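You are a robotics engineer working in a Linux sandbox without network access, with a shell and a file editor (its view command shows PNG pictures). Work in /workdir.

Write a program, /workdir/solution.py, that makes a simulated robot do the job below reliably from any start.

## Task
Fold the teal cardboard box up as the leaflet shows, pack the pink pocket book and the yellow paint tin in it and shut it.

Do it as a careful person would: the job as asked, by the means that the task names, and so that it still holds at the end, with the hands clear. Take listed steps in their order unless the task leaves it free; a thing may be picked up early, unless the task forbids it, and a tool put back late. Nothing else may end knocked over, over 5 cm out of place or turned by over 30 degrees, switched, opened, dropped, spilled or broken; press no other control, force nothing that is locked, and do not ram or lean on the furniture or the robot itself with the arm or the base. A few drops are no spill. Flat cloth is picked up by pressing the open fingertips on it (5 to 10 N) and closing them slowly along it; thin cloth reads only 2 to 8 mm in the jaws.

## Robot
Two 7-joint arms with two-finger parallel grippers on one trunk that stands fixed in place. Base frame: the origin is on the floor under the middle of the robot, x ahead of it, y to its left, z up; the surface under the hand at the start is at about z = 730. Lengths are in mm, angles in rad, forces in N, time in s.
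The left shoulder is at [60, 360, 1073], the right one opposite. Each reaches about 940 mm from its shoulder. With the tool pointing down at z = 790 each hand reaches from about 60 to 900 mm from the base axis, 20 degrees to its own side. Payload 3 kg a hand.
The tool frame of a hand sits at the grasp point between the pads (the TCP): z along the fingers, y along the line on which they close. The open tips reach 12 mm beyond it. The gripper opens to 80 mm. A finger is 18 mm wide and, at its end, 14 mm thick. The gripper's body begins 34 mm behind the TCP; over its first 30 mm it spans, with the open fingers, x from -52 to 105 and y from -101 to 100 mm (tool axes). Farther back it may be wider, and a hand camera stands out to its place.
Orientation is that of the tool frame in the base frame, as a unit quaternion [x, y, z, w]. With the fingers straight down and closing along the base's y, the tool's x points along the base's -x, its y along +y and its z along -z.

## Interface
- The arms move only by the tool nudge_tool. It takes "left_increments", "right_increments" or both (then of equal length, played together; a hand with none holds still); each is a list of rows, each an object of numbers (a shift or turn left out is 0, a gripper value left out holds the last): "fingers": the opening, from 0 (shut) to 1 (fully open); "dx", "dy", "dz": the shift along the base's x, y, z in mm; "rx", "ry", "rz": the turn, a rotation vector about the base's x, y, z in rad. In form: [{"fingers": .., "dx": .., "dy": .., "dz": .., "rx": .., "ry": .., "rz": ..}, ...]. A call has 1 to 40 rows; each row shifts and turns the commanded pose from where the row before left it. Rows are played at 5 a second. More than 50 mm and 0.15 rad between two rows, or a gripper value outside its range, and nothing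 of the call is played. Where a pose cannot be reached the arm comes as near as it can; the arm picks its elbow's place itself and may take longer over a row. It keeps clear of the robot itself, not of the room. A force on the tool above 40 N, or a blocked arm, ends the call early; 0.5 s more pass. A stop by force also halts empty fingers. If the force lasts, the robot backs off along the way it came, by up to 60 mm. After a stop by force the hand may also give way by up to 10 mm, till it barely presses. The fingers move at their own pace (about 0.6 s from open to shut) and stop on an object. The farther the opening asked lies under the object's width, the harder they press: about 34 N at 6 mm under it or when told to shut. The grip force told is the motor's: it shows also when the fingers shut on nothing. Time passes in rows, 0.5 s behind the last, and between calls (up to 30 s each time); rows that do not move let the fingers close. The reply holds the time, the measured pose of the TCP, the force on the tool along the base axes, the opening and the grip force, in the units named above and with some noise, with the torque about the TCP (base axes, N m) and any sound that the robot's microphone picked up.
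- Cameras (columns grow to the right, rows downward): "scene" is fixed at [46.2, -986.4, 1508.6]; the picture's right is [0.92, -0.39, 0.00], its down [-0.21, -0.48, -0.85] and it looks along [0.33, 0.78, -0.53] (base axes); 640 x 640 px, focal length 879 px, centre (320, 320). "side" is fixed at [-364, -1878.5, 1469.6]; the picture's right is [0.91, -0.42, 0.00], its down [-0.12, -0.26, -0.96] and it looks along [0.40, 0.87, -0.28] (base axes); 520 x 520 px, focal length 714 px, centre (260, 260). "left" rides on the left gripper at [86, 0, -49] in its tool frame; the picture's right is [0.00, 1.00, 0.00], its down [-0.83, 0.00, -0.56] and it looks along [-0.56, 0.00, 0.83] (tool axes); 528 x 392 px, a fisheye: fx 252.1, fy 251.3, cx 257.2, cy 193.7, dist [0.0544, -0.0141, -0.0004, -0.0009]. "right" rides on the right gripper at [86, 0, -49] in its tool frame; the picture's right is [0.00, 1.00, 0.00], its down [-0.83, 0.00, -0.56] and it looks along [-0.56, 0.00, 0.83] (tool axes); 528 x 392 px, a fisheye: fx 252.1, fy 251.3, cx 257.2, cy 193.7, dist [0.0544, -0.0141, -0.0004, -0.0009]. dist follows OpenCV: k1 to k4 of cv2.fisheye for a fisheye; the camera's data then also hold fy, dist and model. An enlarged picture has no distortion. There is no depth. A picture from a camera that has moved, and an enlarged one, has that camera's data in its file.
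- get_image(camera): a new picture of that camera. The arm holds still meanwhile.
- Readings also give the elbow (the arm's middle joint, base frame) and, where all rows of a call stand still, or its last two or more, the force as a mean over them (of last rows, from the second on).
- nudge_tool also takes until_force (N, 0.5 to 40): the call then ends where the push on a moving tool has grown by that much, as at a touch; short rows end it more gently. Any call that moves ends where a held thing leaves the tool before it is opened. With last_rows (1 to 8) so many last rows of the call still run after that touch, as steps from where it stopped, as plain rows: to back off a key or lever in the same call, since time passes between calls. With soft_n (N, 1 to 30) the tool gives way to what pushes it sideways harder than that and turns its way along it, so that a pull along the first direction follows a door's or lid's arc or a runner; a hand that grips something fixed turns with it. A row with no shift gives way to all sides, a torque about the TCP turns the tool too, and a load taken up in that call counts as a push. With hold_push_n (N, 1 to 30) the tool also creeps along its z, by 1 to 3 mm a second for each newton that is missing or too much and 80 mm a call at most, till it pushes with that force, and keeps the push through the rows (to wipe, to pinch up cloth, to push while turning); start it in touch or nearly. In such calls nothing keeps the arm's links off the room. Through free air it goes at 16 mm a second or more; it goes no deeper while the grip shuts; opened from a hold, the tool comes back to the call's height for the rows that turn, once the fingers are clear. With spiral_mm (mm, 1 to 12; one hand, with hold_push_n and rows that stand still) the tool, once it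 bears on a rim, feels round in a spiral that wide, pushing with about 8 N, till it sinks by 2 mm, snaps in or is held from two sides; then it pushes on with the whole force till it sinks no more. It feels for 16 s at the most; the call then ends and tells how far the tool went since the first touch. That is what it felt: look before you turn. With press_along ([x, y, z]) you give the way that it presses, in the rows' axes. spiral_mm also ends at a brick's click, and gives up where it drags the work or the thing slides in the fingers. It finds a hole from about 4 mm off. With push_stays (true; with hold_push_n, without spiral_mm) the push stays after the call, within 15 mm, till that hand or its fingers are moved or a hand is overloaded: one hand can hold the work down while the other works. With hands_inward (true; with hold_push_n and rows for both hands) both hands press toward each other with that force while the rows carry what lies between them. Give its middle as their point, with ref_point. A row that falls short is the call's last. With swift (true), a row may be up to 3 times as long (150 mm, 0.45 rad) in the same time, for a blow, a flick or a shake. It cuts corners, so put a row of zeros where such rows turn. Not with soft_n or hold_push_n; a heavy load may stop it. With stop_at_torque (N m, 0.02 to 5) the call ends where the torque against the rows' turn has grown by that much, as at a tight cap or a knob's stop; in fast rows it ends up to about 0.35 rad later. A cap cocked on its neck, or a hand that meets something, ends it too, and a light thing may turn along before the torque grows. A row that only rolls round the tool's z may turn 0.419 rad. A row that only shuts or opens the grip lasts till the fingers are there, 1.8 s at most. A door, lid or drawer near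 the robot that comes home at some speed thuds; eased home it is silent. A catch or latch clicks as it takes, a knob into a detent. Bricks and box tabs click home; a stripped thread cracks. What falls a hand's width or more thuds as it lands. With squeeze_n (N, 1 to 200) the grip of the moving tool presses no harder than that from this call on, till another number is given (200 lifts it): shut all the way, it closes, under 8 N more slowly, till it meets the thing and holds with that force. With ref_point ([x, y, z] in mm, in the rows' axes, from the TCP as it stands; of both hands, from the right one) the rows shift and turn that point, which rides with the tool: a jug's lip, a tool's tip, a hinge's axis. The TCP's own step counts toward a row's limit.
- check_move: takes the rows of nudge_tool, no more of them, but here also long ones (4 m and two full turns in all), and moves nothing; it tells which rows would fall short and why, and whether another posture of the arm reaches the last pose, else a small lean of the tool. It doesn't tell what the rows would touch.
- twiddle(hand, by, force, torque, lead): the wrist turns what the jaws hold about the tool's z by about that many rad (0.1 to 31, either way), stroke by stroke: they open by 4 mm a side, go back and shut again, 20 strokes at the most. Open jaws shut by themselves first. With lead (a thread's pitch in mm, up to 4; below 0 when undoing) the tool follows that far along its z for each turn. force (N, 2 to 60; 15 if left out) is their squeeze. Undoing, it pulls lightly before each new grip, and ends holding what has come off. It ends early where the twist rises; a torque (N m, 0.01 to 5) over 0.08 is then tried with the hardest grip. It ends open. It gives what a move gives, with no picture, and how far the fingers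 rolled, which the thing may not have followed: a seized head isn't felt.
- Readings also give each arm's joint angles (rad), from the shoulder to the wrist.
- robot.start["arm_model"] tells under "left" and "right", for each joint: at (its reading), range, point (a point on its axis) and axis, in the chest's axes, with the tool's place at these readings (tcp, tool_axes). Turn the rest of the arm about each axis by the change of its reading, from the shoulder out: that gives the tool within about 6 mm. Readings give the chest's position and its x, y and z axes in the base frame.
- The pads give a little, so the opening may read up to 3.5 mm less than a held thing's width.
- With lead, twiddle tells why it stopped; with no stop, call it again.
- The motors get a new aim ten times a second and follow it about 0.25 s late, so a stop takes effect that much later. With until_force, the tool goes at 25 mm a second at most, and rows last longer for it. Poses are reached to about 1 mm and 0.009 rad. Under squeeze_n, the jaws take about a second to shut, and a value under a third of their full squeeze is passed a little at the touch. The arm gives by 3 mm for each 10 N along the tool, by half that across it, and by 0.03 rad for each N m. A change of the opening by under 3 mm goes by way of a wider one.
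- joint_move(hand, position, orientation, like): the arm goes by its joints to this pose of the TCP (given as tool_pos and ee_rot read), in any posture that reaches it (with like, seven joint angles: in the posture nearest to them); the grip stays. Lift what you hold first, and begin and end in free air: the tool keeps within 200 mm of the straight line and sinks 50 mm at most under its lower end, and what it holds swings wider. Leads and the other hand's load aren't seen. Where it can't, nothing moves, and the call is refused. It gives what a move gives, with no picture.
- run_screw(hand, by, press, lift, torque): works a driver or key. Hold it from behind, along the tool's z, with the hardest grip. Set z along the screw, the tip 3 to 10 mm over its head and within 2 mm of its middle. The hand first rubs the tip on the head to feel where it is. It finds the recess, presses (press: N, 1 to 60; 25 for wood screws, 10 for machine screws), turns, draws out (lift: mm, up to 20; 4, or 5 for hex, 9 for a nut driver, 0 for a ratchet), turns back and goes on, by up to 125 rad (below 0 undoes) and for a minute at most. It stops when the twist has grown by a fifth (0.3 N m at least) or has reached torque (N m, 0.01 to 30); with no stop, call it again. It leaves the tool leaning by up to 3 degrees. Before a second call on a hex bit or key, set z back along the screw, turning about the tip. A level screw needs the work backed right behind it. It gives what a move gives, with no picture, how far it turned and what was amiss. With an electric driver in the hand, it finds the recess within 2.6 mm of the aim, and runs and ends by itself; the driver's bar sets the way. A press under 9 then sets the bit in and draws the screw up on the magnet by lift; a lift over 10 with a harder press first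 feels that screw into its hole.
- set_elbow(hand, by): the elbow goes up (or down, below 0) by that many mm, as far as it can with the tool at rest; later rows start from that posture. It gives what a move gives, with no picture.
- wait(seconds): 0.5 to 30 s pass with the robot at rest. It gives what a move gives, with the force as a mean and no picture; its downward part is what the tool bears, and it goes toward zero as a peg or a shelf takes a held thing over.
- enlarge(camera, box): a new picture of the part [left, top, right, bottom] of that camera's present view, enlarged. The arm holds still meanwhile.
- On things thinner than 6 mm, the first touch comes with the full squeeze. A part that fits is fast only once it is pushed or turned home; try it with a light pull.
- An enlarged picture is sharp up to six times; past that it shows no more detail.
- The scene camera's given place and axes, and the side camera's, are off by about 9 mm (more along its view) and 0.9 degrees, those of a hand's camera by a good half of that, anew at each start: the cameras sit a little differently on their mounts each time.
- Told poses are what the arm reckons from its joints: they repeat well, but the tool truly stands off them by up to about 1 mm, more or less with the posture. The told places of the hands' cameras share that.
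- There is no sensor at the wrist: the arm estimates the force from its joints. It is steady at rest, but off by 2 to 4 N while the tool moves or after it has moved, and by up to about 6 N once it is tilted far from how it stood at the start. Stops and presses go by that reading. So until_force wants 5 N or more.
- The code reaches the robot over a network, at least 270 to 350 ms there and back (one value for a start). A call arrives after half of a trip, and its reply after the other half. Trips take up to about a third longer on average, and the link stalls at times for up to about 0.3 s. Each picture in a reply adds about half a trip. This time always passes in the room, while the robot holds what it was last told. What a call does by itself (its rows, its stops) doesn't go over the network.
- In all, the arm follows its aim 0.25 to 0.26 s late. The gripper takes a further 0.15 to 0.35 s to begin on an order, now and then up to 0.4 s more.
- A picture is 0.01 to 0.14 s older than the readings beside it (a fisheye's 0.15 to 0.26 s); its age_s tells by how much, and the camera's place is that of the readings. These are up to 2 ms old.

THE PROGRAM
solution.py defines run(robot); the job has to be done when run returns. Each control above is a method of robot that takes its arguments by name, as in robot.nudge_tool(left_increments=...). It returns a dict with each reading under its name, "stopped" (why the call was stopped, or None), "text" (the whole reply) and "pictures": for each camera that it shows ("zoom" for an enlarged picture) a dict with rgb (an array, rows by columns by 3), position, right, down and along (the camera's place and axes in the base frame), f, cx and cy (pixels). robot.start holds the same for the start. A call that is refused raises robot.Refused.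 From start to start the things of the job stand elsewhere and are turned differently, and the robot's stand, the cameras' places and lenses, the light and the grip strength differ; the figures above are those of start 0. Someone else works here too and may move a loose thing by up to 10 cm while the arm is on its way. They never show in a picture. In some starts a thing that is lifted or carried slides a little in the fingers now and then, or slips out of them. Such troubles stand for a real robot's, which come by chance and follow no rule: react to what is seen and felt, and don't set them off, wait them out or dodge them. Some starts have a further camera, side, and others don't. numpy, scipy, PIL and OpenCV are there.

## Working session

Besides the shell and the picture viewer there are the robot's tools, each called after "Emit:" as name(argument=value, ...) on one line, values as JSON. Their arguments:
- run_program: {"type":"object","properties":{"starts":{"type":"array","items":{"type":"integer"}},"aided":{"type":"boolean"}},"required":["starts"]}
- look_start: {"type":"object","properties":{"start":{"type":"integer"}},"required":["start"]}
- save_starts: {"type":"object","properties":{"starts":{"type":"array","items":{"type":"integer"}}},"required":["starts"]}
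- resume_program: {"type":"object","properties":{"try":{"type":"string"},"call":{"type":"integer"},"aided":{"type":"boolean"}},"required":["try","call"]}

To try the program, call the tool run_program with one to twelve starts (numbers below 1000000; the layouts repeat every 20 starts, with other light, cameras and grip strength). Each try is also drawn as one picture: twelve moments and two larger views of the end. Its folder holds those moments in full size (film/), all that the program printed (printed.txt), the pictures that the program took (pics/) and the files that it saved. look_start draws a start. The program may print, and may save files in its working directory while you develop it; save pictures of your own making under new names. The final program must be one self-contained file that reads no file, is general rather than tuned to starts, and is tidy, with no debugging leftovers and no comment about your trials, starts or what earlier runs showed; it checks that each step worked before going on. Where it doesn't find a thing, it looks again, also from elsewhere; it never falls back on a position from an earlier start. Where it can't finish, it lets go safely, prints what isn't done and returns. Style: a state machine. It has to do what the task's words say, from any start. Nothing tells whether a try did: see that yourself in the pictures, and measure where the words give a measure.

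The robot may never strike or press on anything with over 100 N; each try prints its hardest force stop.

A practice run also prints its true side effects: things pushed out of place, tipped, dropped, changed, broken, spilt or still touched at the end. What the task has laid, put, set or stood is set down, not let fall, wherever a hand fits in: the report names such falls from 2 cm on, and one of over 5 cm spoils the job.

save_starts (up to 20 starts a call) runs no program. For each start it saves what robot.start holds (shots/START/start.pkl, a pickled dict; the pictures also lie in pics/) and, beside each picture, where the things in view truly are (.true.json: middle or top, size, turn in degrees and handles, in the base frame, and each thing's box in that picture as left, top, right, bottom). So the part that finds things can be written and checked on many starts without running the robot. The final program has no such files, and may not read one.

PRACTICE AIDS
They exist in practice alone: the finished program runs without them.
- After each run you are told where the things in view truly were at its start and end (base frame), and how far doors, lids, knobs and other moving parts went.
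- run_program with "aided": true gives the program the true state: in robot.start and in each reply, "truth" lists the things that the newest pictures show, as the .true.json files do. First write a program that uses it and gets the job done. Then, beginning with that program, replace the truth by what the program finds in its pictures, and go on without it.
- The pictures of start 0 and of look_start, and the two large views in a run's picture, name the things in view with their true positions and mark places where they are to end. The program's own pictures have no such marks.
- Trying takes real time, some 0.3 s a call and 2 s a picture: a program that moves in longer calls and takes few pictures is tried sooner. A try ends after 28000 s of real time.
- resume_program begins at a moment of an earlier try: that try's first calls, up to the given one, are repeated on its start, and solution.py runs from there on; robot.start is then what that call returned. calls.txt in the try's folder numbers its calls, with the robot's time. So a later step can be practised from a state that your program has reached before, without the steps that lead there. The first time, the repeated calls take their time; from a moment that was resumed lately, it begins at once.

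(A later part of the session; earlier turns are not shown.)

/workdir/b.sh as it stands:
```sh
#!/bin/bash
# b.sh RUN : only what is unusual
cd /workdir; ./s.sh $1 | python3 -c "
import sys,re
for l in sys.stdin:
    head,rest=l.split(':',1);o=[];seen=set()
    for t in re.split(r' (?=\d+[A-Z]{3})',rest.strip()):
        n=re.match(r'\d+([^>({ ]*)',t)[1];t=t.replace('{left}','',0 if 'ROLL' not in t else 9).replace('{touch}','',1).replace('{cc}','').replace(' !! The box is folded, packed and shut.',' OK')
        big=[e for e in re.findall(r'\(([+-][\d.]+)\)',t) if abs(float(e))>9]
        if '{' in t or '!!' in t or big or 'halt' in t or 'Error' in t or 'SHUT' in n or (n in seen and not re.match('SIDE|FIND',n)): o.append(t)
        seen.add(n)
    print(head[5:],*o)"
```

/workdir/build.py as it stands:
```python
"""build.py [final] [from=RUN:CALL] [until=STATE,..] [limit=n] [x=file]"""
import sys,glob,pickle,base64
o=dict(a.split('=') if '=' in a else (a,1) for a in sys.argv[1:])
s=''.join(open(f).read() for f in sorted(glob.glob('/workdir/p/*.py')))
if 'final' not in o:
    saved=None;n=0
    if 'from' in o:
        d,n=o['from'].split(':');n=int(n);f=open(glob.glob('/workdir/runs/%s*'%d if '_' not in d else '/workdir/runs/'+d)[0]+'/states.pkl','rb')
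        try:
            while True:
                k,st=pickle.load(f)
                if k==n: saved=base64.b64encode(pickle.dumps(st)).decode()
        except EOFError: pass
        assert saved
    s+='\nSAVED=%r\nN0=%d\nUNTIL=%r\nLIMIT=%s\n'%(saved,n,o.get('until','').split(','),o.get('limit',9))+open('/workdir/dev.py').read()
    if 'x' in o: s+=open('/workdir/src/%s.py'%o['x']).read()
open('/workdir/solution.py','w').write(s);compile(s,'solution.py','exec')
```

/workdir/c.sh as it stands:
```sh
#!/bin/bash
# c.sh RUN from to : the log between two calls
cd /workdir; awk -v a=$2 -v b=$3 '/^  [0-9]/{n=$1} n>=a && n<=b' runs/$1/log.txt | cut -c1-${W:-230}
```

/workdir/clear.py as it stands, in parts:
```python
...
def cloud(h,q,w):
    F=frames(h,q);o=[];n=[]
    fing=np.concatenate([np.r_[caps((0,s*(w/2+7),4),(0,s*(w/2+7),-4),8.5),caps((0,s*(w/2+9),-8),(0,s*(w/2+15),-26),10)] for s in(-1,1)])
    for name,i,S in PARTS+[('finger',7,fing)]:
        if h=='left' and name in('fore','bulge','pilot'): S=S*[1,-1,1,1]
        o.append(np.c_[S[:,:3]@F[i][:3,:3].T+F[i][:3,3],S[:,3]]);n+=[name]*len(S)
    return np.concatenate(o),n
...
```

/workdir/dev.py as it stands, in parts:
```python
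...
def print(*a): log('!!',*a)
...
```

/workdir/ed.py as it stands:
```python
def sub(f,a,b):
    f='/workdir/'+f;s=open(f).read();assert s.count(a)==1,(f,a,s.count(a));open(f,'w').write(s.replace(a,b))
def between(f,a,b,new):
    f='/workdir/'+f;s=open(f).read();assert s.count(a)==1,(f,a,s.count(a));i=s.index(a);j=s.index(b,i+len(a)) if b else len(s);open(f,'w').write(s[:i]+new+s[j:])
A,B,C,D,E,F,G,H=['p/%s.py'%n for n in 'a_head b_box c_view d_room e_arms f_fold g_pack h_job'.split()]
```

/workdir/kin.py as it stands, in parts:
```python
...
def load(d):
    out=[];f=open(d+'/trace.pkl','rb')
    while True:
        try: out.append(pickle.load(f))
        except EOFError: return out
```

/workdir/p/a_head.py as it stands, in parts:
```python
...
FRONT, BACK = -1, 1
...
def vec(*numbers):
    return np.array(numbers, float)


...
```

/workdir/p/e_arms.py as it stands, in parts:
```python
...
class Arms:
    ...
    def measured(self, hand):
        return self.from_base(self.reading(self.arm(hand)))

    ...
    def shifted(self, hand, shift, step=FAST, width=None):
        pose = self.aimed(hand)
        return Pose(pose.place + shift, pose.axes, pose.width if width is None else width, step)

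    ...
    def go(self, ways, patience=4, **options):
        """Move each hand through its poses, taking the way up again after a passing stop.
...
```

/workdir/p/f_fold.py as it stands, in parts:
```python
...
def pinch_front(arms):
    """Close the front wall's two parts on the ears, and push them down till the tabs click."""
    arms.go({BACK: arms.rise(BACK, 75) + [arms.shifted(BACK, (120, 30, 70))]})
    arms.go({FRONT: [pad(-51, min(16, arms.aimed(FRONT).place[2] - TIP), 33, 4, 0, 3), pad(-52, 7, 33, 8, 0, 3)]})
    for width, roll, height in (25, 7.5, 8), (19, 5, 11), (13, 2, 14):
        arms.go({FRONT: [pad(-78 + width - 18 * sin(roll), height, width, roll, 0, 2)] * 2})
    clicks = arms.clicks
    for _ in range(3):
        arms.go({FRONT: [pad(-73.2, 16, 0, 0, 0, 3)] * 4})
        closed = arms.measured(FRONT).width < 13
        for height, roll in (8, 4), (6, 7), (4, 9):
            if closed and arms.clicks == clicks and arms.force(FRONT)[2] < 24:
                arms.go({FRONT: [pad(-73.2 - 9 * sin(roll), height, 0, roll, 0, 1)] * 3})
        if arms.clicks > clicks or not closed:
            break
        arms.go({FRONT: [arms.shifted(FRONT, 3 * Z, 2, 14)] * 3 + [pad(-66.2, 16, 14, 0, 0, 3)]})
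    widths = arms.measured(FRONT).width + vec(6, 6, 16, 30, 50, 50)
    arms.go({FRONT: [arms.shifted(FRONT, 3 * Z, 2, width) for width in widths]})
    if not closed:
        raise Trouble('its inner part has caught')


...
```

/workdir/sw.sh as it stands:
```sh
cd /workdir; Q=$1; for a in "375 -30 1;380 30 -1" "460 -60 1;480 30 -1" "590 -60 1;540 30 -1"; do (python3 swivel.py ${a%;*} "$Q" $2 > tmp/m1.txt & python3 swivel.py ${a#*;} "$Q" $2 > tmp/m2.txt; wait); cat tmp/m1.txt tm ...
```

```bash
cd /workdir && ./c.sh 091_start90 131 153; python3 - <<'E'
import kin,clear,numpy as np
from scipy.spatial.distance import cdist
N=np.array(clear.cloud('left',np.zeros(7),0)[1]);K=np.isin(N,('fore','bulge','l6','wrist','pilot'))
for n,k,r in kin.load('runs/091_start86'):
    if 'left_width' not in r or n=='get_image': continue
    a=clear.cloud('left',r['left_joint angles'],r['left_width'])[0];c=clear.cloud('right',r['right_joint angles'],r['right_width'])[0]
    D=cdist(a[:,:3],c[:,:3])-a[:,3:]-c[:,3];D[np.ix_(~K,~K)]=999;i,j=np.unravel_index(D.argmin(),D.shape)
    if D.min()<20: print(r['n'],n,round(D.min()),N[i],N[j],np.round(r['left_tool_pos']),np.round(r['right_tool_pos']))
E
```

```text
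  131 b[7 75 16] e[3. -0. 11.6] F[0 6 30] w80 | z=0
  132 f[-35 -199 14] e[0.1 1.2 2.1] F[1 -1 6] w5 b[7 75 16] e[3. -0.1 11.6] F[0 7 30] w80 |
  133 f[-35 -196 14] e[-0.3 -4.1 0.4] F[-1 -11 2] w4 b[7 75 16] e[3. -0.1 11.6] F[-1 7 30] w80 |
  134 f[-36 -163 84] e[-0.8 -0.6 0.3] F[-1 -3 -2] w5 b[7 75 16] e[3. -0.1 11.5] F[0 8 30] w80 | fr=25 to=24 in=14
  135 f[-36 -200 51] e[-0.5 0.9 0.8] F[-1 -2 0] w5 b[7 75 16] e[3. -0.1 11.6] F[0 8 29] w80 | fr=5 to=6 in=-1
  136 f[-35 -121 103] e[-0.3 0.7 1.3] F[0 -2 5] w52 b[7 75 16] e[3. -0.2 11.5] F[-1 7 30] w80 | fr=66 to=36 in=12
  137 f[-36 -63 44] e[-0.7 3. 8.1] F[-2 -2 -2] w29 | x=399 y=-30 fr=90 to=97 in=36 sN=90 eNf=90 sF=90 eFf=90 z=1 ## stopped in row 19 (left hand): the force on the tool passed its limit at 40 N (the readings are from after the sto
  138 f[-34 -65 38] e[0.7 1.3 2.6] F[-2 -2 1] w29 b[7 75 16] e[2.8 -0.5 12. ] F[-2 0 4] w80 | y=-31 in=43 z=0 ## stopped in row 3 (right hand): the held thing left the tool; the commanded pose is now the measured one
  139 f[-35 -65 36] e[0.4 1.3 0.7] F[0 0 3] w28 b[7 75 16] e[3.1 -0.4 11.5] F[-1 6 34] w80 | in=46
  140 b[124 105 74] e[0.3 -0.1 -0.2] F[1 0 1] w80 |
  141 f[-42 -67 21] e[0.5 -0.9 -0.2] F[1 -1 2] w34 | x=395 y=-35 in=55
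  142 f[-42 -66 22] e[0.3 0.3 -0. ] F[-1 -2 3] w26 | y=-30 to=89 in=71 sN=89 sF=89
  143 f[-41 -69 23] e[0.8 -0.4 -0.6] F[-1 -1 0] w20 | fr=89 to=80 in=88 eFf=90 z=1
  144 f[-42 -72 25] e[0.2 -0.1 -1. ] F[0 -1 -1] w14 | to=71 in=103 sN=88 sF=88 ti=1 z=2
  145 f[-41 -73 27] e[0.9 0.1 -0.9] F[0 -1 0] w9 | fr=90 to=72 in=108 ti=0 z=4
  146 f[-42 -73 23] e[0.3 -0. 2.9] F[-2 -4 12] w9 | to=75 in=105 z=0
  147 f[-41 -73 23] e[0.6 0.1 4.7] F[-4 -6 18] w10 | to=79 in=101
  148 f[-41 -73 23] e[0.7 0.2 6.6] F[-6 -6 23] w10 | y=-29 to=80 in=100 ## heard: click, click
  149 f[-41 -73 21] e[0.6 -0.6 1.8] F[0 -1 1] w52 | y=-17 in=98 eNb=84 ## stopped in row 6 (right hand): the force on the tool passed its limit at 40 N (the readings are from after the stop); the commanded pose is now the measured
  150 f[-41 -74 21] e[1. -0.8 2.3] F[-1 -1 1] w60 b[124 105 74] e[0.4 -0.1 -0.4] F[0 1 1] w80 | x=397 y=-15 ## stopped in row 2 (right hand): the force on the tool passed its limit at 40 N (the readings are from after the stop); t
  151 f[-41 -73 21] e[0.8 -0.3 2.1] F[1 -2 6] w60 b[124 105 74] e[0.3 -0.1 -0.3] F[0 1 0] w80 | eFb=84
== 151 t=363 INSPECT 
  152 f[362 -105 80] e[0.3 -0.2 -0.4] F[-2 -1 -1] w60 |
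  153 f[490 -150 170] e[0.5 -0.4 0.2] F[-2 -1 -2] w80 b[490 149 170] e[-0.3 -0.8 -0.2] F[1 1 0] w80 | y=-14
    fit 3 share 0.77 moved 17.9 (0.2s)
    fit 5 share 0.78 moved 0.1 (0.1s)
   seen fr=89.5 to=88.0(+7.3) in=91.0(-7.4) sN=89.0 eNf=89.5 eNb=84.7 sF=89.0 eFf=89.5 eFb=85.9(+2.1) x=396.6 y=-12.3(+1.3) ya=3.1 elb 324.0 -324.0
== 155 t=368 PLACE [0, None]
138 nudge_tool 12 pilot body [362.  48. 746.] [323. -93. 766.]
166 nudge_tool 5 bulge wrist [350. 216. 746.] [354.  28. 746.]
167 nudge_tool 16 bulge wrist [354. 136. 746.] [353. -57. 745.]
205 nudge_tool 17 block bulge [350. -25. 950.] [ 458. -130.  792.]
206 wait 18 block bulge [350. -24. 950.] [ 458. -129.  792.]
```

```bash
cd /workdir && python3 - <<'E'
from ed import *
sub(F,"""    widths = arms.measured(FRONT).width + vec(6, 6, 16, 30, 50, 50)
    arms.go({FRONT: [arms.shifted(FRONT, 3 * Z, 2, width) for width in widths]})
""","""    arms.go({FRONT: [arms.shifted(FRONT, lift * Z, 2, arms.measured(FRONT).width + wider)
                     for lift, wider in ((3, 6), (3, 6), (4, 16), (6, 30), (8, 50), (10, 50))]})
""")
E
python3 mg.py 083 081; cat ml.py | head -40; cat tmp/sw.sh
```

```text
081 22 R 336 SID:g23 ROL:g12 WIN-:g68w77s102 WIN+:g32w76s104 FLA:g18 SHU:w23
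081 23 R 240 PLA:s15 SID:g23 ROL:g11 WIN-:g55w76s79 WIN+:g33w75s89 FLA:g17 SHU:w28
081 26 L 189 PLA:g27 SID:g24 ROL:g11s29 WIN-:g30w80s42 WIN+:g36w75s35 FLA:g14 FIN:g25 SLI:w1 SHU:s8
081 34 L 189 SID:g25 ROL:g8s23 WIN-:g20w79s44 WIN+:g34w76s45 FLA:g16 FIN:g25 SLI:w26 SHU:s9
081 35 R 336 SUR:g26 SID:g23 ROL:g11 WIN-:g67w78s101 WIN+:g31w76s103 FLA:g18 SHU:w20
081 38 L 240 SID:g24 ROL:g11 WIN-:g61w79s79 WIN+:g33w82s69 FLA:g18
083 60 R 240 SID:g25 ROL:g10 WIN-:g42w79s52 WIN+:g33w77s90 FLA:g17
083 63 R 240 PLA:s5 SID:g24 ROL:g11 WIN-:g54w77s76 WIN+:g35w75s89 FLA:g18 SHU:w28
083 66 L 189 PLA:g28 SID:g23 ROL:g12 WIN-:g46w79s41 WIN+:g35w76s34 FLA:g20 FIN:g27 SHU:s20
083 67 L 240 SID:g23 ROL:g8 WIN-:g69w80s69 WIN+:g34w71s57 FLA:g18 FIN:g26 CAR:w22
083 68 L 336 SID:g23 ROL:g10 WIN-:g63w79s100 WIN+:g35w62s100 FLA:g19 FIN:g21 CAR:w29
083 70 L 240 SID:g23 ROL:g11 WIN-:g70w79s72 WIN+:g34w73s62 FLA:g20 FIN:g28 CAR:w21
083 71 L 288 SID:g24 ROL:g13 WIN-:g68w80s89 WIN+:g34w62s90 FLA:g19 FIN:g25
083 72 L 237 FIN:g26 SID:g24 ROL:g13 WIN-:g55w79s75 WIN+:g35w78s83 FLA:g17
083 74 L 186 PLA:g20 SID:g24 ROL:g12s28 WIN-:g22w80s43 WIN+:g35w76s45 FLA:g16 FIN:g27 SLI:w30 SHU:s20
083 76 L 336 SID:g24 ROL:g10 WIN-:g67w79s100 WIN+:g34w62s100 FLA:g18 FIN:g19
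083 77 L 432 FIN:g17 SID:g23 ROL:g11 WIN-:g55w67s102 WIN+:g33w57s116 FLA:g18
083 79 R 336 SID:g24 ROL:g9 WIN-:g67w75s100 WIN+:g32w74s101 FLA:g18 SHU:w22
import sys,os,re,subprocess
from concurrent.futures import ThreadPoolExecutor as T
NF={0:(240,600),1:(288,700),2:(336,732),3:(240,633),4:(330,711),5:(288,699),6:(192,621),7:(240,648),8:(333,672),9:(384,780),10:(240,624),11:(288,680),12:(240,558),13:(426,801),14:(189,556),15:(336,700),16:(333,687),17:(420,790),18:(235,600),19:(420,800)}
def f(s):
    t=subprocess.run(['python3','/workdir/mock.py','%d/%d'%NF[s],'1',os.environ.get('GAP','10')],env={**os.environ,'LAY':str(s),'WALL':os.environ.get('WALL','520'),'OMP_NUM_THREADS':'1'},capture_output=True,text=True);o=[]
    for l in (t.stdout+t.stderr).split('\n'):
        if 'Error' in l or 'Not done' in l or 'File' in l or 'Could' in l: o.append(l)
        m=re.match(r'([A-Z]+) \[(.*?)\] (.*)',l)
        if m:
            g=[int(x) for x in re.findall(r' (-?\d+) \w+/',m[3])]
            o.append(m[1][:4]+''.join('-+'[x[0]!='-'] for x in m[2].split(', ') if x in('1','-1'))+(':%d'%min(g) if g else '')+''.join(re.findall(r'Y\d+\S*',l)).lower()+('U' if re.search("'(left|right)'|bad",l) else ''))
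    return '%d %s'%(s,' '.join(o))
for r in T(2).map(f,list(map(int,sys.argv[1:])) or range(20)): print(r[:300])
#!/bin/bash
cd /workdir; echo "== AB=$1 RP=$2: $(AB=$1 RP=$2 WALL=505 SHELF=16 GAP=25 python3 ml.py ${L:-0 4 9 14 15 17} | python3 -c "
import sys
print(' | '.join(l.split()[0]+' '+' '.join(w for w in l.split()[1:] if 'BAC' in w or 'OPE' in w or 'PRI' in w or 'PLA' in w) for l in sys.stdin))")"
```

```bash
cd /workdir && python3 build.py limit=3
```

```text
(no output)
```

Emit:
run_program(starts=[106,109,112,113,114,100], aided=true)

```text
start 106: the program ran to its end; ended at 913 s after 367 calls; force stops 1, the hardest at 40 N; side effects: none; picture: runs/092_start106/film.png
truly, at the start (base frame, mm): teal cardboard box middle [429.0, -12.0, 731.0], turned 5.0 degrees; pink pocket book middle [390.0, 406.0, 740.0], turned 140.0 degrees; teal cardboard box inside top [429.0, -11.0, 733.0], turned 5.0 degrees; yellow paint tin middle [521.0, 395.0, 739.0], turned -83.0 degrees; teal cardboard box front wall middle [438.0, -113.0, 731.0], turned to -0.0 degrees (shut 90.0, open 0.0); teal cardboard box right side middle [534.0, -3.0, 731.0], turned to -0.0 degrees (shut 90.0, open 0.0); teal cardboard box right front ear middle [543.0, -105.0, 731.0], turned to -0.0 degrees (shut 90.0, open 0.0); teal cardboard box wall top middle [440.0, -140.0, 731.0], turned to -0.0 degrees (shut 90.0, open 0.0); teal cardboard box lid flap middle [404.0, 274.0, 731.0], turned to 0.0 degrees (shut 90.0, open 0.0); teal cardboard box inner wall middle [443.0, -167.0, 731.0], turned to 0.0 degrees (shut 90.0, open 0.0); teal cardboard box back wall middle [420.0, 88.0, 731.0], turned to -0.0 degrees (shut 90.0, open 0.0); teal cardboard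 box right back ear middle [525.0, 97.0, 731.0], turned to 0.0 degrees (shut 90.0, open 0.0); teal cardboard box left side middle [324.0, -22.0, 731.0], turned to -0.0 degrees (shut 90.0, open 0.0); teal cardboard box left front ear middle [333.0, -124.0, 731.0], turned to -0.0 degrees (shut 90.0, open 0.0); teal cardboard box lid middle [412.0, 183.0, 731.0], turned to 0.0 degrees (shut 90.0, open 0.0); teal cardboard box right lid wing middle [506.0, 195.0, 731.0], turned to 0.0 degrees (shut 90.0, open 0.0)
truly, at the end (base frame, mm): teal cardboard box middle [361.0, -54.0, 731.0], turned -1.0 degrees; pink pocket book middle [362.0, -83.0, 743.0], turned 179.0 degrees; teal cardboard box inside top [361.0, -52.0, 733.0], turned -1.0 degrees; yellow paint tin middle [366.0, -9.0, 742.0], turned 179.0 degrees; teal cardboard box right front ear middle [413.0, -128.0, 756.0], turned to 89.6 degrees (shut 90.0, open 0.0); teal cardboard box wall top middle [360.0, -128.0, 780.0], turned to 86.9 degrees (shut 90.0, open 0.0); teal cardboard box right side middle [443.0, -55.0, 756.0], turned to 89.5 degrees (shut 90.0, open 0.0); teal cardboard box right lid wing middle [437.0, -51.0, 759.0], turned to 94.0 degrees (shut 90.0, open 0.0); teal cardboard box front wall middle [360.0, -131.0, 756.0], turned to 89.4 degrees (shut 90.0, open 0.0); teal cardboard box inner wall middle [360.0, -124.0, 756.0], turned to 92.3 degrees (shut 90.0, open 0.0); teal cardboard box lid flap middle [360.0, -119.0, 757.0], turned to 85.8 degrees (shut 90.0, open 0.0); teal cardboard box lid middle [361.0, -47.0, 778.0], turned to 93.9 degrees (shut 90.0, open 0.0); teal cardboard box right back ear middle [417.0, 19.0, 756.0], turned to 89.4 degrees (shut 90.0, open 0.0); teal cardboard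 box back wall middle [362.0, 23.0, 756.0], turned to 87.5 degrees (shut 90.0, open 0.0); teal cardboard box left front ear middle [308.0, -127.0, 756.0], turned to 89.6 degrees (shut 90.0, open 0.0); box leaflet middle [724.0, 101.0, 863.0], turned -90.0 degrees
truly, parts that move: teal cardboard box front wall turns from 90 (shut) to 0 (open) degrees: -0 at the start, -0 to 90.5 on the way, 89.4 at the end; teal cardboard box right side turns from 90 (shut) to 0 (open) degrees: -0 at the start, -0 to 144.5 on the way, 89.5 at the end; teal cardboard box right front ear turns from 90 (shut) to 0 (open) degrees: -0 at the start, -18.4 to 90.6 on the way, 89.6 at the end; teal cardboard box wall top turns from 90 (shut) to 0 (open) degrees: -0 at the start, -0 to 98.2 on the way, 86.9 at the end; teal cardboard box lid flap turns from 90 (shut) to 0 (open) degrees: 0 at the start, 0 to 133.2 on the way, 85.8 at the end; teal cardboard box inner wall turns from 90 (shut) to 0 (open) degrees: 0 at the start, 0 to 108.9 on the way, 92.3 at the end; teal cardboard box back wall turns from 90 (shut) to 0 (open) degrees: -0 at the start, -0.4 to 90.5 on the way, 87.5 at the end; teal cardboard box right back ear turns from 90 (shut) to 0 (open) degrees: 0 at the start, -18.7 to 90 on the way, 89.4 at the end

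start 109: the program ran to its end; ended at 513 s after 224 calls; force stops 0; side effects: none; picture: runs/092_start109/film.png
truly, at the start (base frame, mm): teal cardboard box middle [587.0, 21.0, 731.0], turned 134.0 degrees; pink pocket book middle [443.0, 374.0, 740.0], turned -128.0 degrees; teal cardboard box inside top [586.0, 20.0, 733.0], turned 134.0 degrees; yellow paint tin middle [608.0, 332.0, 739.0], turned 35.0 degrees; teal cardboard box left side middle [660.0, -55.0, 731.0], turned to -0.0 degrees (shut 90.0, open 0.0); teal cardboard box left back ear middle [588.0, -124.0, 731.0], turned to 0.0 degrees (shut 90.0, open 0.0); teal cardboard box left front ear middle [734.0, 16.0, 731.0], turned to -0.0 degrees (shut 90.0, open 0.0); teal cardboard box back wall middle [514.0, -49.0, 731.0], turned to -0.0 degrees (shut 90.0, open 0.0); teal cardboard box front wall middle [660.0, 91.0, 731.0], turned to -0.0 degrees (shut 90.0, open 0.0); teal cardboard box wall top middle [680.0, 110.0, 731.0], turned to -0.0 degrees (shut 90.0, open 0.0); teal cardboard box inner wall middle [699.0, 129.0, 731.0], turned to 0.0 degrees (shut 90.0, open 0.0); teal cardboard box left lid wing middle [509.0, -186.0, 731.0], turned to 0.0 degrees (shut 90.0, open 0.0); teal cardboard box right side middle [514.0, 97.0, 731.0], turned to 0.0 degrees (shut 90.0, open 0.0); teal cardboard box lid middle [446.0, -115.0, 731.0], turned to 0.0 degrees (shut 90.0, open 0.0); teal cardboard box right back ear middle [442.0, 28.0, 731.0], turned to 0.0 degrees (shut 90.0, open 0.0); teal cardboard box right front ear middle [588.0, 168.0, 731.0], turned to -0.0 degrees (shut 90.0, open 0.0)
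truly, at the end (base frame, mm): teal cardboard box middle [490.0, 154.0, 732.0], turned 179.0 degrees; pink pocket book middle [443.0, 406.0, 740.0], turned -128.0 degrees; teal cardboard box inside top [490.0, 152.0, 733.0], turned 179.0 degrees; yellow paint tin middle [608.0, 332.0, 739.0], turned 35.0 degrees; teal cardboard box inner wall middle [492.0, 244.0, 780.0], turned to 58.3 degrees (shut 90.0, open 0.0); teal cardboard box left side middle [573.0, 152.0, 756.0], turned to 85.8 degrees (shut 90.0, open 0.0); teal cardboard box right side middle [406.0, 156.0, 756.0], turned to 84.9 degrees (shut 90.0, open 0.0); teal cardboard box left front ear middle [546.0, 227.0, 758.0], turned to 86.3 degrees (shut 90.0, open 0.0); teal cardboard box lid flap middle [483.0, -133.0, 732.0], turned to 0.1 degrees (shut 90.0, open 0.0); teal cardboard box left back ear middle [544.0, 77.0, 757.0], turned to 85.1 degrees (shut 90.0, open 0.0); teal cardboard box right front ear middle [437.0, 232.0, 758.0], turned to 83.1 degrees (shut 90.0, open 0.0); teal cardboard box right back ear middle [431.0, 79.0, 758.0], turned to 84.1 degrees (shut 90.0, open 0.0); teal cardboard box wall top middle [492.0, 266.0, 767.0], turned to 56.1 degrees (shut 90.0, open 0.0); teal cardboard box front wall middle [492.0, 249.0, 747.0], turned to 41.0 degrees (shut 90.0, open 0.0); teal cardboard box back wall middle [487.0, 53.0, 732.0], turned to -0.0 degrees (shut 90.0, open 0.0); teal cardboard box lid middle [485.0, -42.0, 731.0], turned to 0.0 degrees (shut 90.0, open 0.0)
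truly, parts that move: teal cardboard box left side turns from 90 (shut) to 0 (open) degrees: -0 at the start, -0 to 143.8 on the way, 85.8 at the end; teal cardboard box left back ear turns from 90 (shut) to 0 (open) degrees: 0 at the start, -17 to 85.7 on the way, 85.1 at the end; teal cardboard box left front ear turns from 90 (shut) to 0 (open) degrees: -0 at the start, -16.6 to 92.5 on the way, 86.3 at the end; teal cardboard box back wall turns from 90 (shut) to 0 (open) degrees: -0 at the start, -0.1 to 1.3 on the way, -0 at the end; teal cardboard box front wall turns from 90 (shut) to 0 (open) degrees: -0 at the start, -0 to 90.6 on the way, 41 at the end; teal cardboard box wall top turns from 90 (shut) to 0 (open) degrees: -0 at the start, -0 to 98.3 on the way, 56.1 at the end; teal cardboard box inner wall turns from 90 (shut) to 0 (open) degrees: 0 at the start, -0.3 to 103.3 on the way, 58.3 at the end; teal cardboard box left lid wing turns from 90 (shut) to 0 (open) degrees: 0 at the start, 0 to 0.1 on the way, 0.1 at the end

start 112: the program ran to its end; ended at 1066 s after 425 calls; force stops 1, the hardest at 40 N; side effects: none; picture: runs/092_start112/film.png
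truly, at the start (base frame, mm): teal cardboard box middle [368.0, -9.0, 731.0], turned -19.0 degrees; pink pocket book middle [385.0, 350.0, 740.0], turned 110.0 degrees; teal cardboard box inside top [369.0, -8.0, 733.0], turned -19.0 degrees; yellow paint tin middle [609.0, 325.0, 739.0], turned -107.0 degrees; box leaflet middle [667.0, -14.0, 863.0], turned -95.0 degrees; teal cardboard box right side middle [468.0, -44.0, 731.0], turned to -0.0 degrees (shut 90.0, open 0.0); teal cardboard box right back ear middle [501.0, 51.0, 731.0], turned to 0.0 degrees (shut 90.0, open 0.0); teal cardboard box right front ear middle [434.0, -141.0, 731.0], turned to -0.0 degrees (shut 90.0, open 0.0); teal cardboard box lid flap middle [463.0, 262.0, 731.0], turned to 0.0 degrees (shut 90.0, open 0.0); teal cardboard box back wall middle [402.0, 86.0, 731.0], turned to -0.0 degrees (shut 90.0, open 0.0); teal cardboard box front wall middle [335.0, -104.0, 731.0], turned to -0.0 degrees (shut 90.0, open 0.0); teal cardboard box wall top middle [326.0, -130.0, 731.0], turned to -0.0 degrees (shut 90.0, open 0.0); teal cardboard box left lid wing middle [344.0, 210.0, 731.0], turned to 0.0 degrees (shut 90.0, open 0.0); teal cardboard box right lid wing middle [524.0, 148.0, 731.0], turned to 0.0 degrees (shut 90.0, open 0.0); teal cardboard box inner wall middle [318.0, -156.0, 731.0], turned to 0.0 degrees (shut 90.0, open 0.0); teal cardboard box lid middle [433.0, 176.0, 731.0], turned to 0.0 degrees (shut 90.0, open 0.0)
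truly, at the end (base frame, mm): teal cardboard box middle [361.0, -55.0, 731.0], turned 0.0 degrees; pink pocket book middle [363.0, -85.0, 743.0], turned -180.0 degrees; teal cardboard box inside top [361.0, -53.0, 733.0], turned 0.0 degrees; yellow paint tin middle [361.0, -11.0, 742.0], turned -180.0 degrees; teal cardboard box right front ear middle [414.0, -128.0, 756.0], turned to 89.6 degrees (shut 90.0, open 0.0); teal cardboard box wall top middle [361.0, -128.0, 780.0], turned to 87.6 degrees (shut 90.0, open 0.0); teal cardboard box right side middle [443.0, -55.0, 756.0], turned to 89.5 degrees (shut 90.0, open 0.0); teal cardboard box right lid wing middle [437.0, -51.0, 759.0], turned to 94.1 degrees (shut 90.0, open 0.0); teal cardboard box front wall middle [361.0, -132.0, 756.0], turned to 89.4 degrees (shut 90.0, open 0.0); teal cardboard box inner wall middle [361.0, -125.0, 756.0], turned to 91.5 degrees (shut 90.0, open 0.0); teal cardboard box lid flap middle [361.0, -120.0, 756.0], turned to 85.9 degrees (shut 90.0, open 0.0); teal cardboard box lid middle [361.0, -48.0, 777.0], turned to 93.8 degrees (shut 90.0, open 0.0); teal cardboard box right back ear middle [416.0, 19.0, 756.0], turned to 89.4 degrees (shut 90.0, open 0.0); box leaflet middle [667.0, -14.0, 863.0], turned -95.0 degrees; teal cardboard box back wall middle [361.0, 23.0, 756.0], turned to 87.8 degrees (shut 90.0, open 0.0); teal cardboard box left front ear middle [309.0, -128.0, 756.0], turned to 89.6 degrees (shut 90.0, open 0.0)
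truly, parts that move: teal cardboard box right side turns from 90 (shut) to 0 (open) degrees: -0 at the start, -0 to 144.1 on the way, 89.5 at the end; teal cardboard box right back ear turns from 90 (shut) to 0 (open) degrees: 0 at the start, -17.7 to 90.1 on the way, 89.4 at the end; teal cardboard box right front ear turns from 90 (shut) to 0 (open) degrees: -0 at the start, -17.4 to 90.6 on the way, 89.6 at the end; teal cardboard box lid flap turns from 90 (shut) to 0 (open) degrees: 0 at the start, 0 to 134.2 on the way, 85.9 at the end; teal cardboard box back wall turns from 90 (shut) to 0 (open) degrees: -0 at the start, -0.4 to 90.6 on the way, 87.8 at the end; teal cardboard box front wall turns from 90 (shut) to 0 (open) degrees: -0 at the start, -0.1 to 90.5 on the way, 89.4 at the end; teal cardboard box wall top turns from 90 (shut) to 0 (open) degrees: -0 at the start, -0 to 97.7 on the way, 87.6 at the end; teal cardboard box left lid wing turns from 90 (shut) to 0 (open) degrees: 0 at the start, 0 to 159.3 on the way, 91.8 at the end

start 113: the program ran to its end; ended at 897 s after 363 calls; force stops 1, the hardest at 40 N; side effects: none; picture: runs/092_start113/film.png
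truly, at the start (base frame, mm): teal cardboard box middle [618.0, -23.0, 731.0], turned 44.0 degrees; pink pocket book middle [724.0, 362.0, 740.0], turned -19.0 degrees; teal cardboard box inside top [617.0, -22.0, 733.0], turned 44.0 degrees; yellow paint tin middle [605.0, 468.0, 739.0], turned 167.0 degrees; teal cardboard box left back ear middle [472.0, -25.0, 731.0], turned to 0.0 degrees (shut 90.0, open 0.0); teal cardboard box left side middle [542.0, -97.0, 731.0], turned to 0.0 degrees (shut 90.0, open 0.0); teal cardboard box back wall middle [547.0, 49.0, 731.0], turned to -0.0 degrees (shut 90.0, open 0.0); teal cardboard box left lid wing middle [410.0, 53.0, 731.0], turned to 0.0 degrees (shut 90.0, open 0.0); teal cardboard box left front ear middle [614.0, -170.0, 731.0], turned to -0.0 degrees (shut 90.0, open 0.0); teal cardboard box lid middle [480.0, 118.0, 731.0], turned to -0.0 degrees (shut 90.0, open 0.0); teal cardboard box front wall middle [688.0, -95.0, 731.0], turned to -0.0 degrees (shut 90.0, open 0.0); teal cardboard box wall top middle [707.0, -114.0, 731.0], turned to -0.0 degrees (shut 90.0, open 0.0); teal cardboard box right back ear middle [623.0, 123.0, 731.0], turned to 0.0 degrees (shut 90.0, open 0.0); teal cardboard box lid flap middle [417.0, 182.0, 731.0], turned to 0.0 degrees (shut 90.0, open 0.0); teal cardboard box right side middle [693.0, 51.0, 731.0], turned to -0.0 degrees (shut 90.0, open 0.0); teal cardboard box inner wall middle [726.0, -134.0, 731.0], turned to -0.0 degrees (shut 90.0, open 0.0)
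truly, at the end (base frame, mm): teal cardboard box middle [583.0, -59.0, 731.0], turned 0.0 degrees; pink pocket book middle [590.0, -87.0, 743.0], turned 0.0 degrees; teal cardboard box inside top [583.0, -58.0, 733.0], turned 0.0 degrees; yellow paint tin middle [587.0, -13.0, 742.0], turned 180.0 degrees; teal cardboard box wall top middle [584.0, -133.0, 780.0], turned to 84.6 degrees (shut 90.0, open 0.0); teal cardboard box inner wall middle [584.0, -129.0, 756.0], turned to 94.5 degrees (shut 90.0, open 0.0); teal cardboard box front wall middle [584.0, -136.0, 756.0], turned to 89.4 degrees (shut 90.0, open 0.0); teal cardboard box lid flap middle [584.0, -125.0, 753.0], turned to 87.5 degrees (shut 90.0, open 0.0); teal cardboard box lid middle [583.0, -54.0, 776.0], turned to 92.7 degrees (shut 90.0, open 0.0); teal cardboard box right front ear middle [636.0, -132.0, 756.0], turned to 89.6 degrees (shut 90.0, open 0.0); teal cardboard box left front ear middle [531.0, -133.0, 756.0], turned to 89.6 degrees (shut 90.0, open 0.0); teal cardboard box right lid wing middle [659.0, -56.0, 758.0], turned to 93.6 degrees (shut 90.0, open 0.0); teal cardboard box left lid wing middle [507.0, -57.0, 758.0], turned to 91.9 degrees (shut 90.0, open 0.0); teal cardboard box right side middle [665.0, -59.0, 756.0], turned to 89.5 degrees (shut 90.0, open 0.0); teal cardboard box left side middle [502.0, -60.0, 756.0], turned to 89.5 degrees (shut 90.0, open 0.0); teal cardboard box back wall middle [583.0, 17.0, 756.0], turned to 90.0 degrees (shut 90.0, open 0.0)
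truly, parts that move: teal cardboard box left back ear turns from 90 (shut) to 0 (open) degrees: 0 at the start, -14.5 to 90 on the way, 89.6 at the end; teal cardboard box left side turns from 90 (shut) to 0 (open) degrees: 0 at the start, 0 to 143 on the way, 89.5 at the end; teal cardboard box back wall turns from 90 (shut) to 0 (open) degrees: -0 at the start, -0.7 to 90.5 on the way, 90 at the end; teal cardboard box left lid wing turns from 90 (shut) to 0 (open) degrees: 0 at the start, 0 to 156.2 on the way, 91.9 at the end; teal cardboard box left front ear turns from 90 (shut) to 0 (open) degrees: -0 at the start, -14.3 to 92.1 on the way, 89.6 at the end; teal cardboard box lid turns from 90 (shut) to 0 (open) degrees: -0 at the start, -0.1 to 92.7 on the way, 92.7 at the end; teal cardboard box front wall turns from 90 (shut) to 0 (open) degrees: -0 at the start, -0 to 90.6 on the way, 89.4 at the end; teal cardboard box wall top turns from 90 (shut) to 0 (open) degrees: -0 at the start, -0 to 98.1 on the way, 84.6 at the end

start 114: the program ran to its end; ended at 1012 s after 411 calls; force stops 0; side effects: none; picture: runs/092_start114/film.png
truly, at the start (base frame, mm): teal cardboard box middle [379.0, -26.0, 731.0], turned 4.0 degrees; pink pocket book middle [283.0, 337.0, 740.0], turned 177.0 degrees; teal cardboard box inside top [379.0, -24.0, 733.0], turned 4.0 degrees; yellow paint tin middle [506.0, 461.0, 739.0], turned 80.0 degrees; box leaflet middle [657.0, 141.0, 863.0], turned -76.0 degrees; teal cardboard box right back ear middle [478.0, 81.0, 731.0], turned to 0.0 degrees (shut 90.0, open 0.0); teal cardboard box right side middle [485.0, -19.0, 731.0], turned to -0.0 degrees (shut 90.0, open 0.0); teal cardboard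 box back wall middle [373.0, 75.0, 731.0], turned to -0.0 degrees (shut 90.0, open 0.0); teal cardboard box right lid wing middle [462.0, 179.0, 731.0], turned to 0.0 degrees (shut 90.0, open 0.0); teal cardboard box lid middle [367.0, 170.0, 731.0], turned to 0.0 degrees (shut 90.0, open 0.0); teal cardboard box right front ear middle [491.0, -121.0, 731.0], turned to -0.0 degrees (shut 90.0, open 0.0); teal cardboard box front wall middle [386.0, -126.0, 731.0], turned to -0.0 degrees (shut 90.0, open 0.0); teal cardboard box left back ear middle [268.0, 68.0, 731.0], turned to 0.0 degrees (shut 90.0, open 0.0); teal cardboard box left side middle [274.0, -32.0, 731.0], turned to -0.0 degrees (shut 90.0, open 0.0); teal cardboard box wall top middle [387.0, -153.0, 731.0], turned to -0.0 degrees (shut 90.0, open 0.0); teal cardboard box lid flap middle [361.0, 261.0, 731.0], turned to 0.0 degrees (shut 90.0, open 0.0)
truly, at the end (base frame, mm): teal cardboard box middle [352.0, -57.0, 731.0], turned 0.0 degrees; pink pocket book middle [353.0, -83.0, 743.0], turned -180.0 degrees; teal cardboard box inside top [352.0, -55.0, 733.0], turned 0.0 degrees; yellow paint tin middle [354.0, -11.0, 742.0], turned 0.0 degrees; box leaflet middle [657.0, 141.0, 863.0], turned -76.0 degrees; teal cardboard box right front ear middle [404.0, -131.0, 756.0], turned to 89.6 degrees (shut 90.0, open 0.0); teal cardboard box wall top middle [352.0, -131.0, 780.0], turned to 86.1 degrees (shut 90.0, open 0.0); teal cardboard box right side middle [434.0, -57.0, 756.0], turned to 89.5 degrees (shut 90.0, open 0.0); teal cardboard box right lid wing middle [428.0, -53.0, 759.0], turned to 93.8 degrees (shut 90.0, open 0.0); teal cardboard box front wall middle [352.0, -134.0, 756.0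], turned to 89.4 degrees (shut 90.0, open 0.0); teal cardboard box inner wall middle [352.0, -127.0, 756.0], turned to 93.0 degrees (shut 90.0, open 0.0); teal cardboard box lid flap middle [352.0, -122.0, 756.0], turned to 85.9 degrees (shut 90.0, open 0.0); teal cardboard box lid middle [352.0, -50.0, 777.0], turned to 93.9 degrees (shut 90.0, open 0.0); teal cardboard box right back ear middle [407.0, 16.0, 756.0], turned to 89.4 degrees (shut 90.0, open 0.0); teal cardboard box back wall middle [352.0, 20.0, 756.0], turned to 87.8 degrees (shut 90.0, open 0.0); teal cardboard box left front ear middle [299.0, -130.0, 756.0], turned to 89.6 degrees (shut 90.0, open 0.0)
truly, parts that move: teal cardboard box right back ear turns from 90 (shut) to 0 (open) degrees: 0 at the start, -19.7 to 90.1 on the way, 89.4 at the end; teal cardboard box right side turns from 90 (shut) to 0 (open) degrees: -0 at the start, -0 to 144.9 on the way, 89.5 at the end; teal cardboard box back wall turns from 90 (shut) to 0 (open) degrees: -0 at the start, -0.1 to 90.6 on the way, 87.8 at the end; teal cardboard box right lid wing turns from 90 (shut) to 0 (open) degrees: 0 at the start, 0 to 159 on the way, 93.8 at the end; teal cardboard box lid turns from 90 (shut) to 0 (open) degrees: 0 at the start, -0.1 to 93.9 on the way, 93.9 at the end; teal cardboard box right front ear turns from 90 (shut) to 0 (open) degrees: -0 at the start, -19.4 to 92.2 on the way, 89.6 at the end; teal cardboard box front wall turns from 90 (shut) to 0 (open) degrees: -0 at the start, -0.1 to 90.6 on the way, 89.4 at the end; teal cardboard box left back ear turns from 90 (shut) to 0 (open) degrees: 0 at the start, -14.9 to 90.1 on the way, 89.4 at the end

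start 100: the program ran to its end; ended at 955 s after 380 calls; force stops 0; side effects: none; picture: runs/092_start100/film.png
truly, at the start (base frame, mm): teal cardboard box middle [433.0, -8.0, 731.0], turned -170.0 degrees; pink pocket book middle [385.0, 450.0, 740.0], turned -47.0 degrees; teal cardboard box inside top [433.0, -9.0, 733.0], turned -170.0 degrees; yellow paint tin middle [509.0, 322.0, 739.0], turned 170.0 degrees; box leaflet middle [696.0, 101.0, 863.0], turned -89.0 degrees; teal cardboard box left side middle [537.0, 11.0, 731.0], turned to -0.0 degrees (shut 90.0, open 0.0); teal cardboard box left front ear middle [519.0, 112.0, 731.0], turned to -0.0 degrees (shut 90.0, open 0.0); teal cardboard box front wall middle [416.0, 92.0, 731.0], turned to -0.0 degrees (shut 90.0, open 0.0); teal cardboard box wall top middle [411.0, 118.0, 731.0], turned to -0.0 degrees (shut 90.0, open 0.0); teal cardboard box inner wall middle [406.0, 145.0, 731.0], turned to 0.0 degrees (shut 90.0, open 0.0); teal cardboard box left back ear middle [554.0, -88.0, 731.0], turned to 0.0 degrees (shut 90.0, open 0.0); teal cardboard box back wall middle [451.0, -107.0, 731.0], turned to -0.0 degrees (shut 90.0, open 0.0); teal cardboard box right side middle [329.0, -26.0, 731.0], turned to 0.0 degrees (shut 90.0, open 0.0); teal cardboard box right front ear middle [311.0, 75.0, 731.0], turned to -0.0 degrees (shut 90.0, open 0.0); teal cardboard box right back ear middle [347.0, -125.0, 731.0], turned to 0.0 degrees (shut 90.0, open 0.0); teal cardboard box left lid wing middle [562.0, -187.0, 731.0], turned to 0.0 degrees (shut 90.0, open 0.0)
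truly, at the end (base frame, mm): teal cardboard box middle [371.0, 61.0, 731.0], turned -180.0 degrees; teal cardboard box inside top [371.0, 59.0, 733.0], turned -180.0 degrees; yellow paint tin middle [371.0, 16.0, 742.0], turned -180.0 degrees; teal cardboard box left front ear middle [423.0, 134.0, 756.0], turned to 89.6 degrees (shut 90.0, open 0.0); teal cardboard box wall top middle [370.0, 134.0, 780.0], turned to 88.4 degrees (shut 90.0, open 0.0); teal cardboard box left side middle [452.0, 61.0, 756.0], turned to 89.5 degrees (shut 90.0, open 0.0); teal cardboard box left lid wing middle [447.0, 57.0, 759.0], turned to 93.3 degrees (shut 90.0, open 0.0); teal cardboard box front wall middle [370.0, 138.0, 756.0], turned to 89.4 degrees (shut 90.0, open 0.0); teal cardboard box inner wall middle [370.0, 130.0, 756.0], turned to 90.8 degrees (shut 90.0, open 0.0); teal cardboard box lid flap middle [370.0, 126.0, 755.0], turned to 85.9 degrees (shut 90.0, open 0.0); teal cardboard box lid middle [371.0, 54.0, 777.0], turned to 93.9 degrees (shut 90.0, open 0.0); teal cardboard box left back ear middle [426.0, -13.0, 756.0], turned to 89.4 degrees (shut 90.0, open 0.0); box leaflet middle [696.0, 101.0, 863.0], turned -89.0 degrees; teal cardboard box right front ear middle [318.0, 134.0, 756.0], turned to 89.6 degrees (shut 90.0, open 0.0); teal cardboard box back wall middle [371.0, -17.0, 756.0], turned to 87.9 degrees (shut 90.0, open 0.0); teal cardboard box right lid wing middle [294.0, 56.0, 759.0], turned to 91.6 degrees (shut 90.0, open 0.0)
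truly, parts that move: teal cardboard box left side turns from 90 (shut) to 0 (open) degrees: -0 at the start, -0 to 144.6 on the way, 89.5 at the end; teal cardboard box left front ear turns from 90 (shut) to 0 (open) degrees: -0 at the start, -18.8 to 90.7 on the way, 89.6 at the end; teal cardboard box front wall turns from 90 (shut) to 0 (open) degrees: -0 at the start, -0.1 to 90.6 on the way, 89.4 at the end; teal cardboard box wall top turns from 90 (shut) to 0 (open) degrees: -0 at the start, -0 to 97.7 on the way, 88.4 at the end; teal cardboard box inner wall turns from 90 (shut) to 0 (open) degrees: 0 at the start, -1.6 to 108.3 on the way, 90.8 at the end; teal cardboard box left back ear turns from 90 (shut) to 0 (open) degrees: 0 at the start, -19.1 to 90.1 on the way, 89.4 at the end; teal cardboard box back wall turns from 90 (shut) to 0 (open) degrees: -0 at the start, -0.3 to 90.6 on the way, 87.9 at the end; teal cardboard box right side turns from 90 (shut) to 0 (open) degrees: 0 at the start, 0 to 141.7 on the way, 89.5 at the end
```

```bash
cd /workdir; ./b.sh 092; python3 mg.py 092; ./s.sh 092_start109
```

```text
092_start100 380 954.4 23PLACE->x385 303PLACE054>x370,y56 357SHUT>ba84,li95,fl78(-7.8),wN96(+4.8),y64(+3.7) OK
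092_start106 367 912.6 175PLACE0154{40N}>x362,y-145 296PLACE054>wN97(+4.1),x361,y-50 344SHUT>ba90,li92,fl79(-6.5),wN97(+5.1) OK
092_start109 224 513.2 40PLACE->x496,ya176 51PLACE->x487 162ROLL !! Could not fold the front wall over the ears: its inner part has caught>fr90 193LATCH 201PLACE0154 !! stray 7600 !! Could not see how far the box is folded: it is not where it was 212SURVEY>fr90(+48.5),sN89(+4.1),eNf90(+6.4),x493(+3.2),y153 !! stray 7475 !! Could not see how far the box is folded: it is not where it was 218SURVEY>fr90(+48.5),sN89(+4.1),eNf90(+6.4) !! stray 7475 !! Could not see how far the box is folded: it is not where it was 224SURVEY halted
092_start112 425 1065.6 38PLACE->x382 332PLACE0154>x365 354PLACE054{40N}>y-51 402SHUT>ba90,li92,fl79(-6.7),eNb84(-5.7),wN97(+5.0) OK
092_start113 363 896.5 24PLACE->x575,ya1 134ROLL{40N}>fr90 286PLACE054>x582,y-58 341SHUT>ba86(-4.0),li91,fl76(-11.7),eNb85(-4.3),x586(+3.1),y-64(-4.1) OK
092_start114 411 1011.9 303PLACE0154>x358 325PLACE054>wN98(+4.1),y-50 388SHUT>ba89,li90,fl79(-7.0),wN98(+6.1) OK
92 100 R 240 SID:g24 ROL:g11w-9 BAC:g18 WIN-:g42w80s49 WIN+:g34w74s90 FLA:g17 SHU:w29
92 106 L 189 PLA:g26 SID:g23 ROL:g11 BAC:g16 WIN-:g51w79s37 WIN+:g36w76s38 FLA:g17 FIN:g26 SHU:s22
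92 109 R 336 SID:g25 ROL:g11
92 112 L 237 FIN:g25 PLA:g23 SID:g23 ROL:g11 BAC:g18 WIN-:g70w80s73 WIN+:g34w77s83 FLA:g16
92 113 L 429 SID:g25 ROL:g9 WIN-:g58w63s103 WIN+:g34w52s107 FLA:g19 FIN:g23 SLI:w24
92 114 L 186 PLA:g27 SID:g24 ROL:g12s21 BAC:g17 WIN-:g46w79s40 WIN+:g35w78s44 FLA:g17 FIN:g26 SLI:w27 SHU:g30s23
#### 092_start109 224 513.2: 0SURVEY>x588,y20,ya134 12FINDbook(-358,-139,-82) 16SLIDEbook 20FINDbook(-382,-160,-81) 27PLACE->x526,y27,ya164 40PLACE->x496,ya176 51PLACE->x487 61SIDE->sN48 77SIDE+>sF79 92SIDE->sN85 105SIDE+>sF85 118EAR+->86 129EAR++>85 139EAR-+>86 151EAR-->85 162ROLL !! Could not fold the front wall over the ears: its inner part has caught>fr90 184LATCH 193LATCH 201PLACE0154 !! stray 7600 !! Could not see how far the box is folded: it is not where it was 212SURVEY>fr90(+48.5),sN89(+4.1),eNf90(+6.4),x493(+3.2),y153 !! stray 7475 !! Could not see how far the box is folded: it is not where it was 218SURVEY>fr90(+48.5),sN89(+4.1),eNf90(+6.4) !! stray 7475 !! Could not see how far the box is folded: it is not where it was 224SURVEY halted
```

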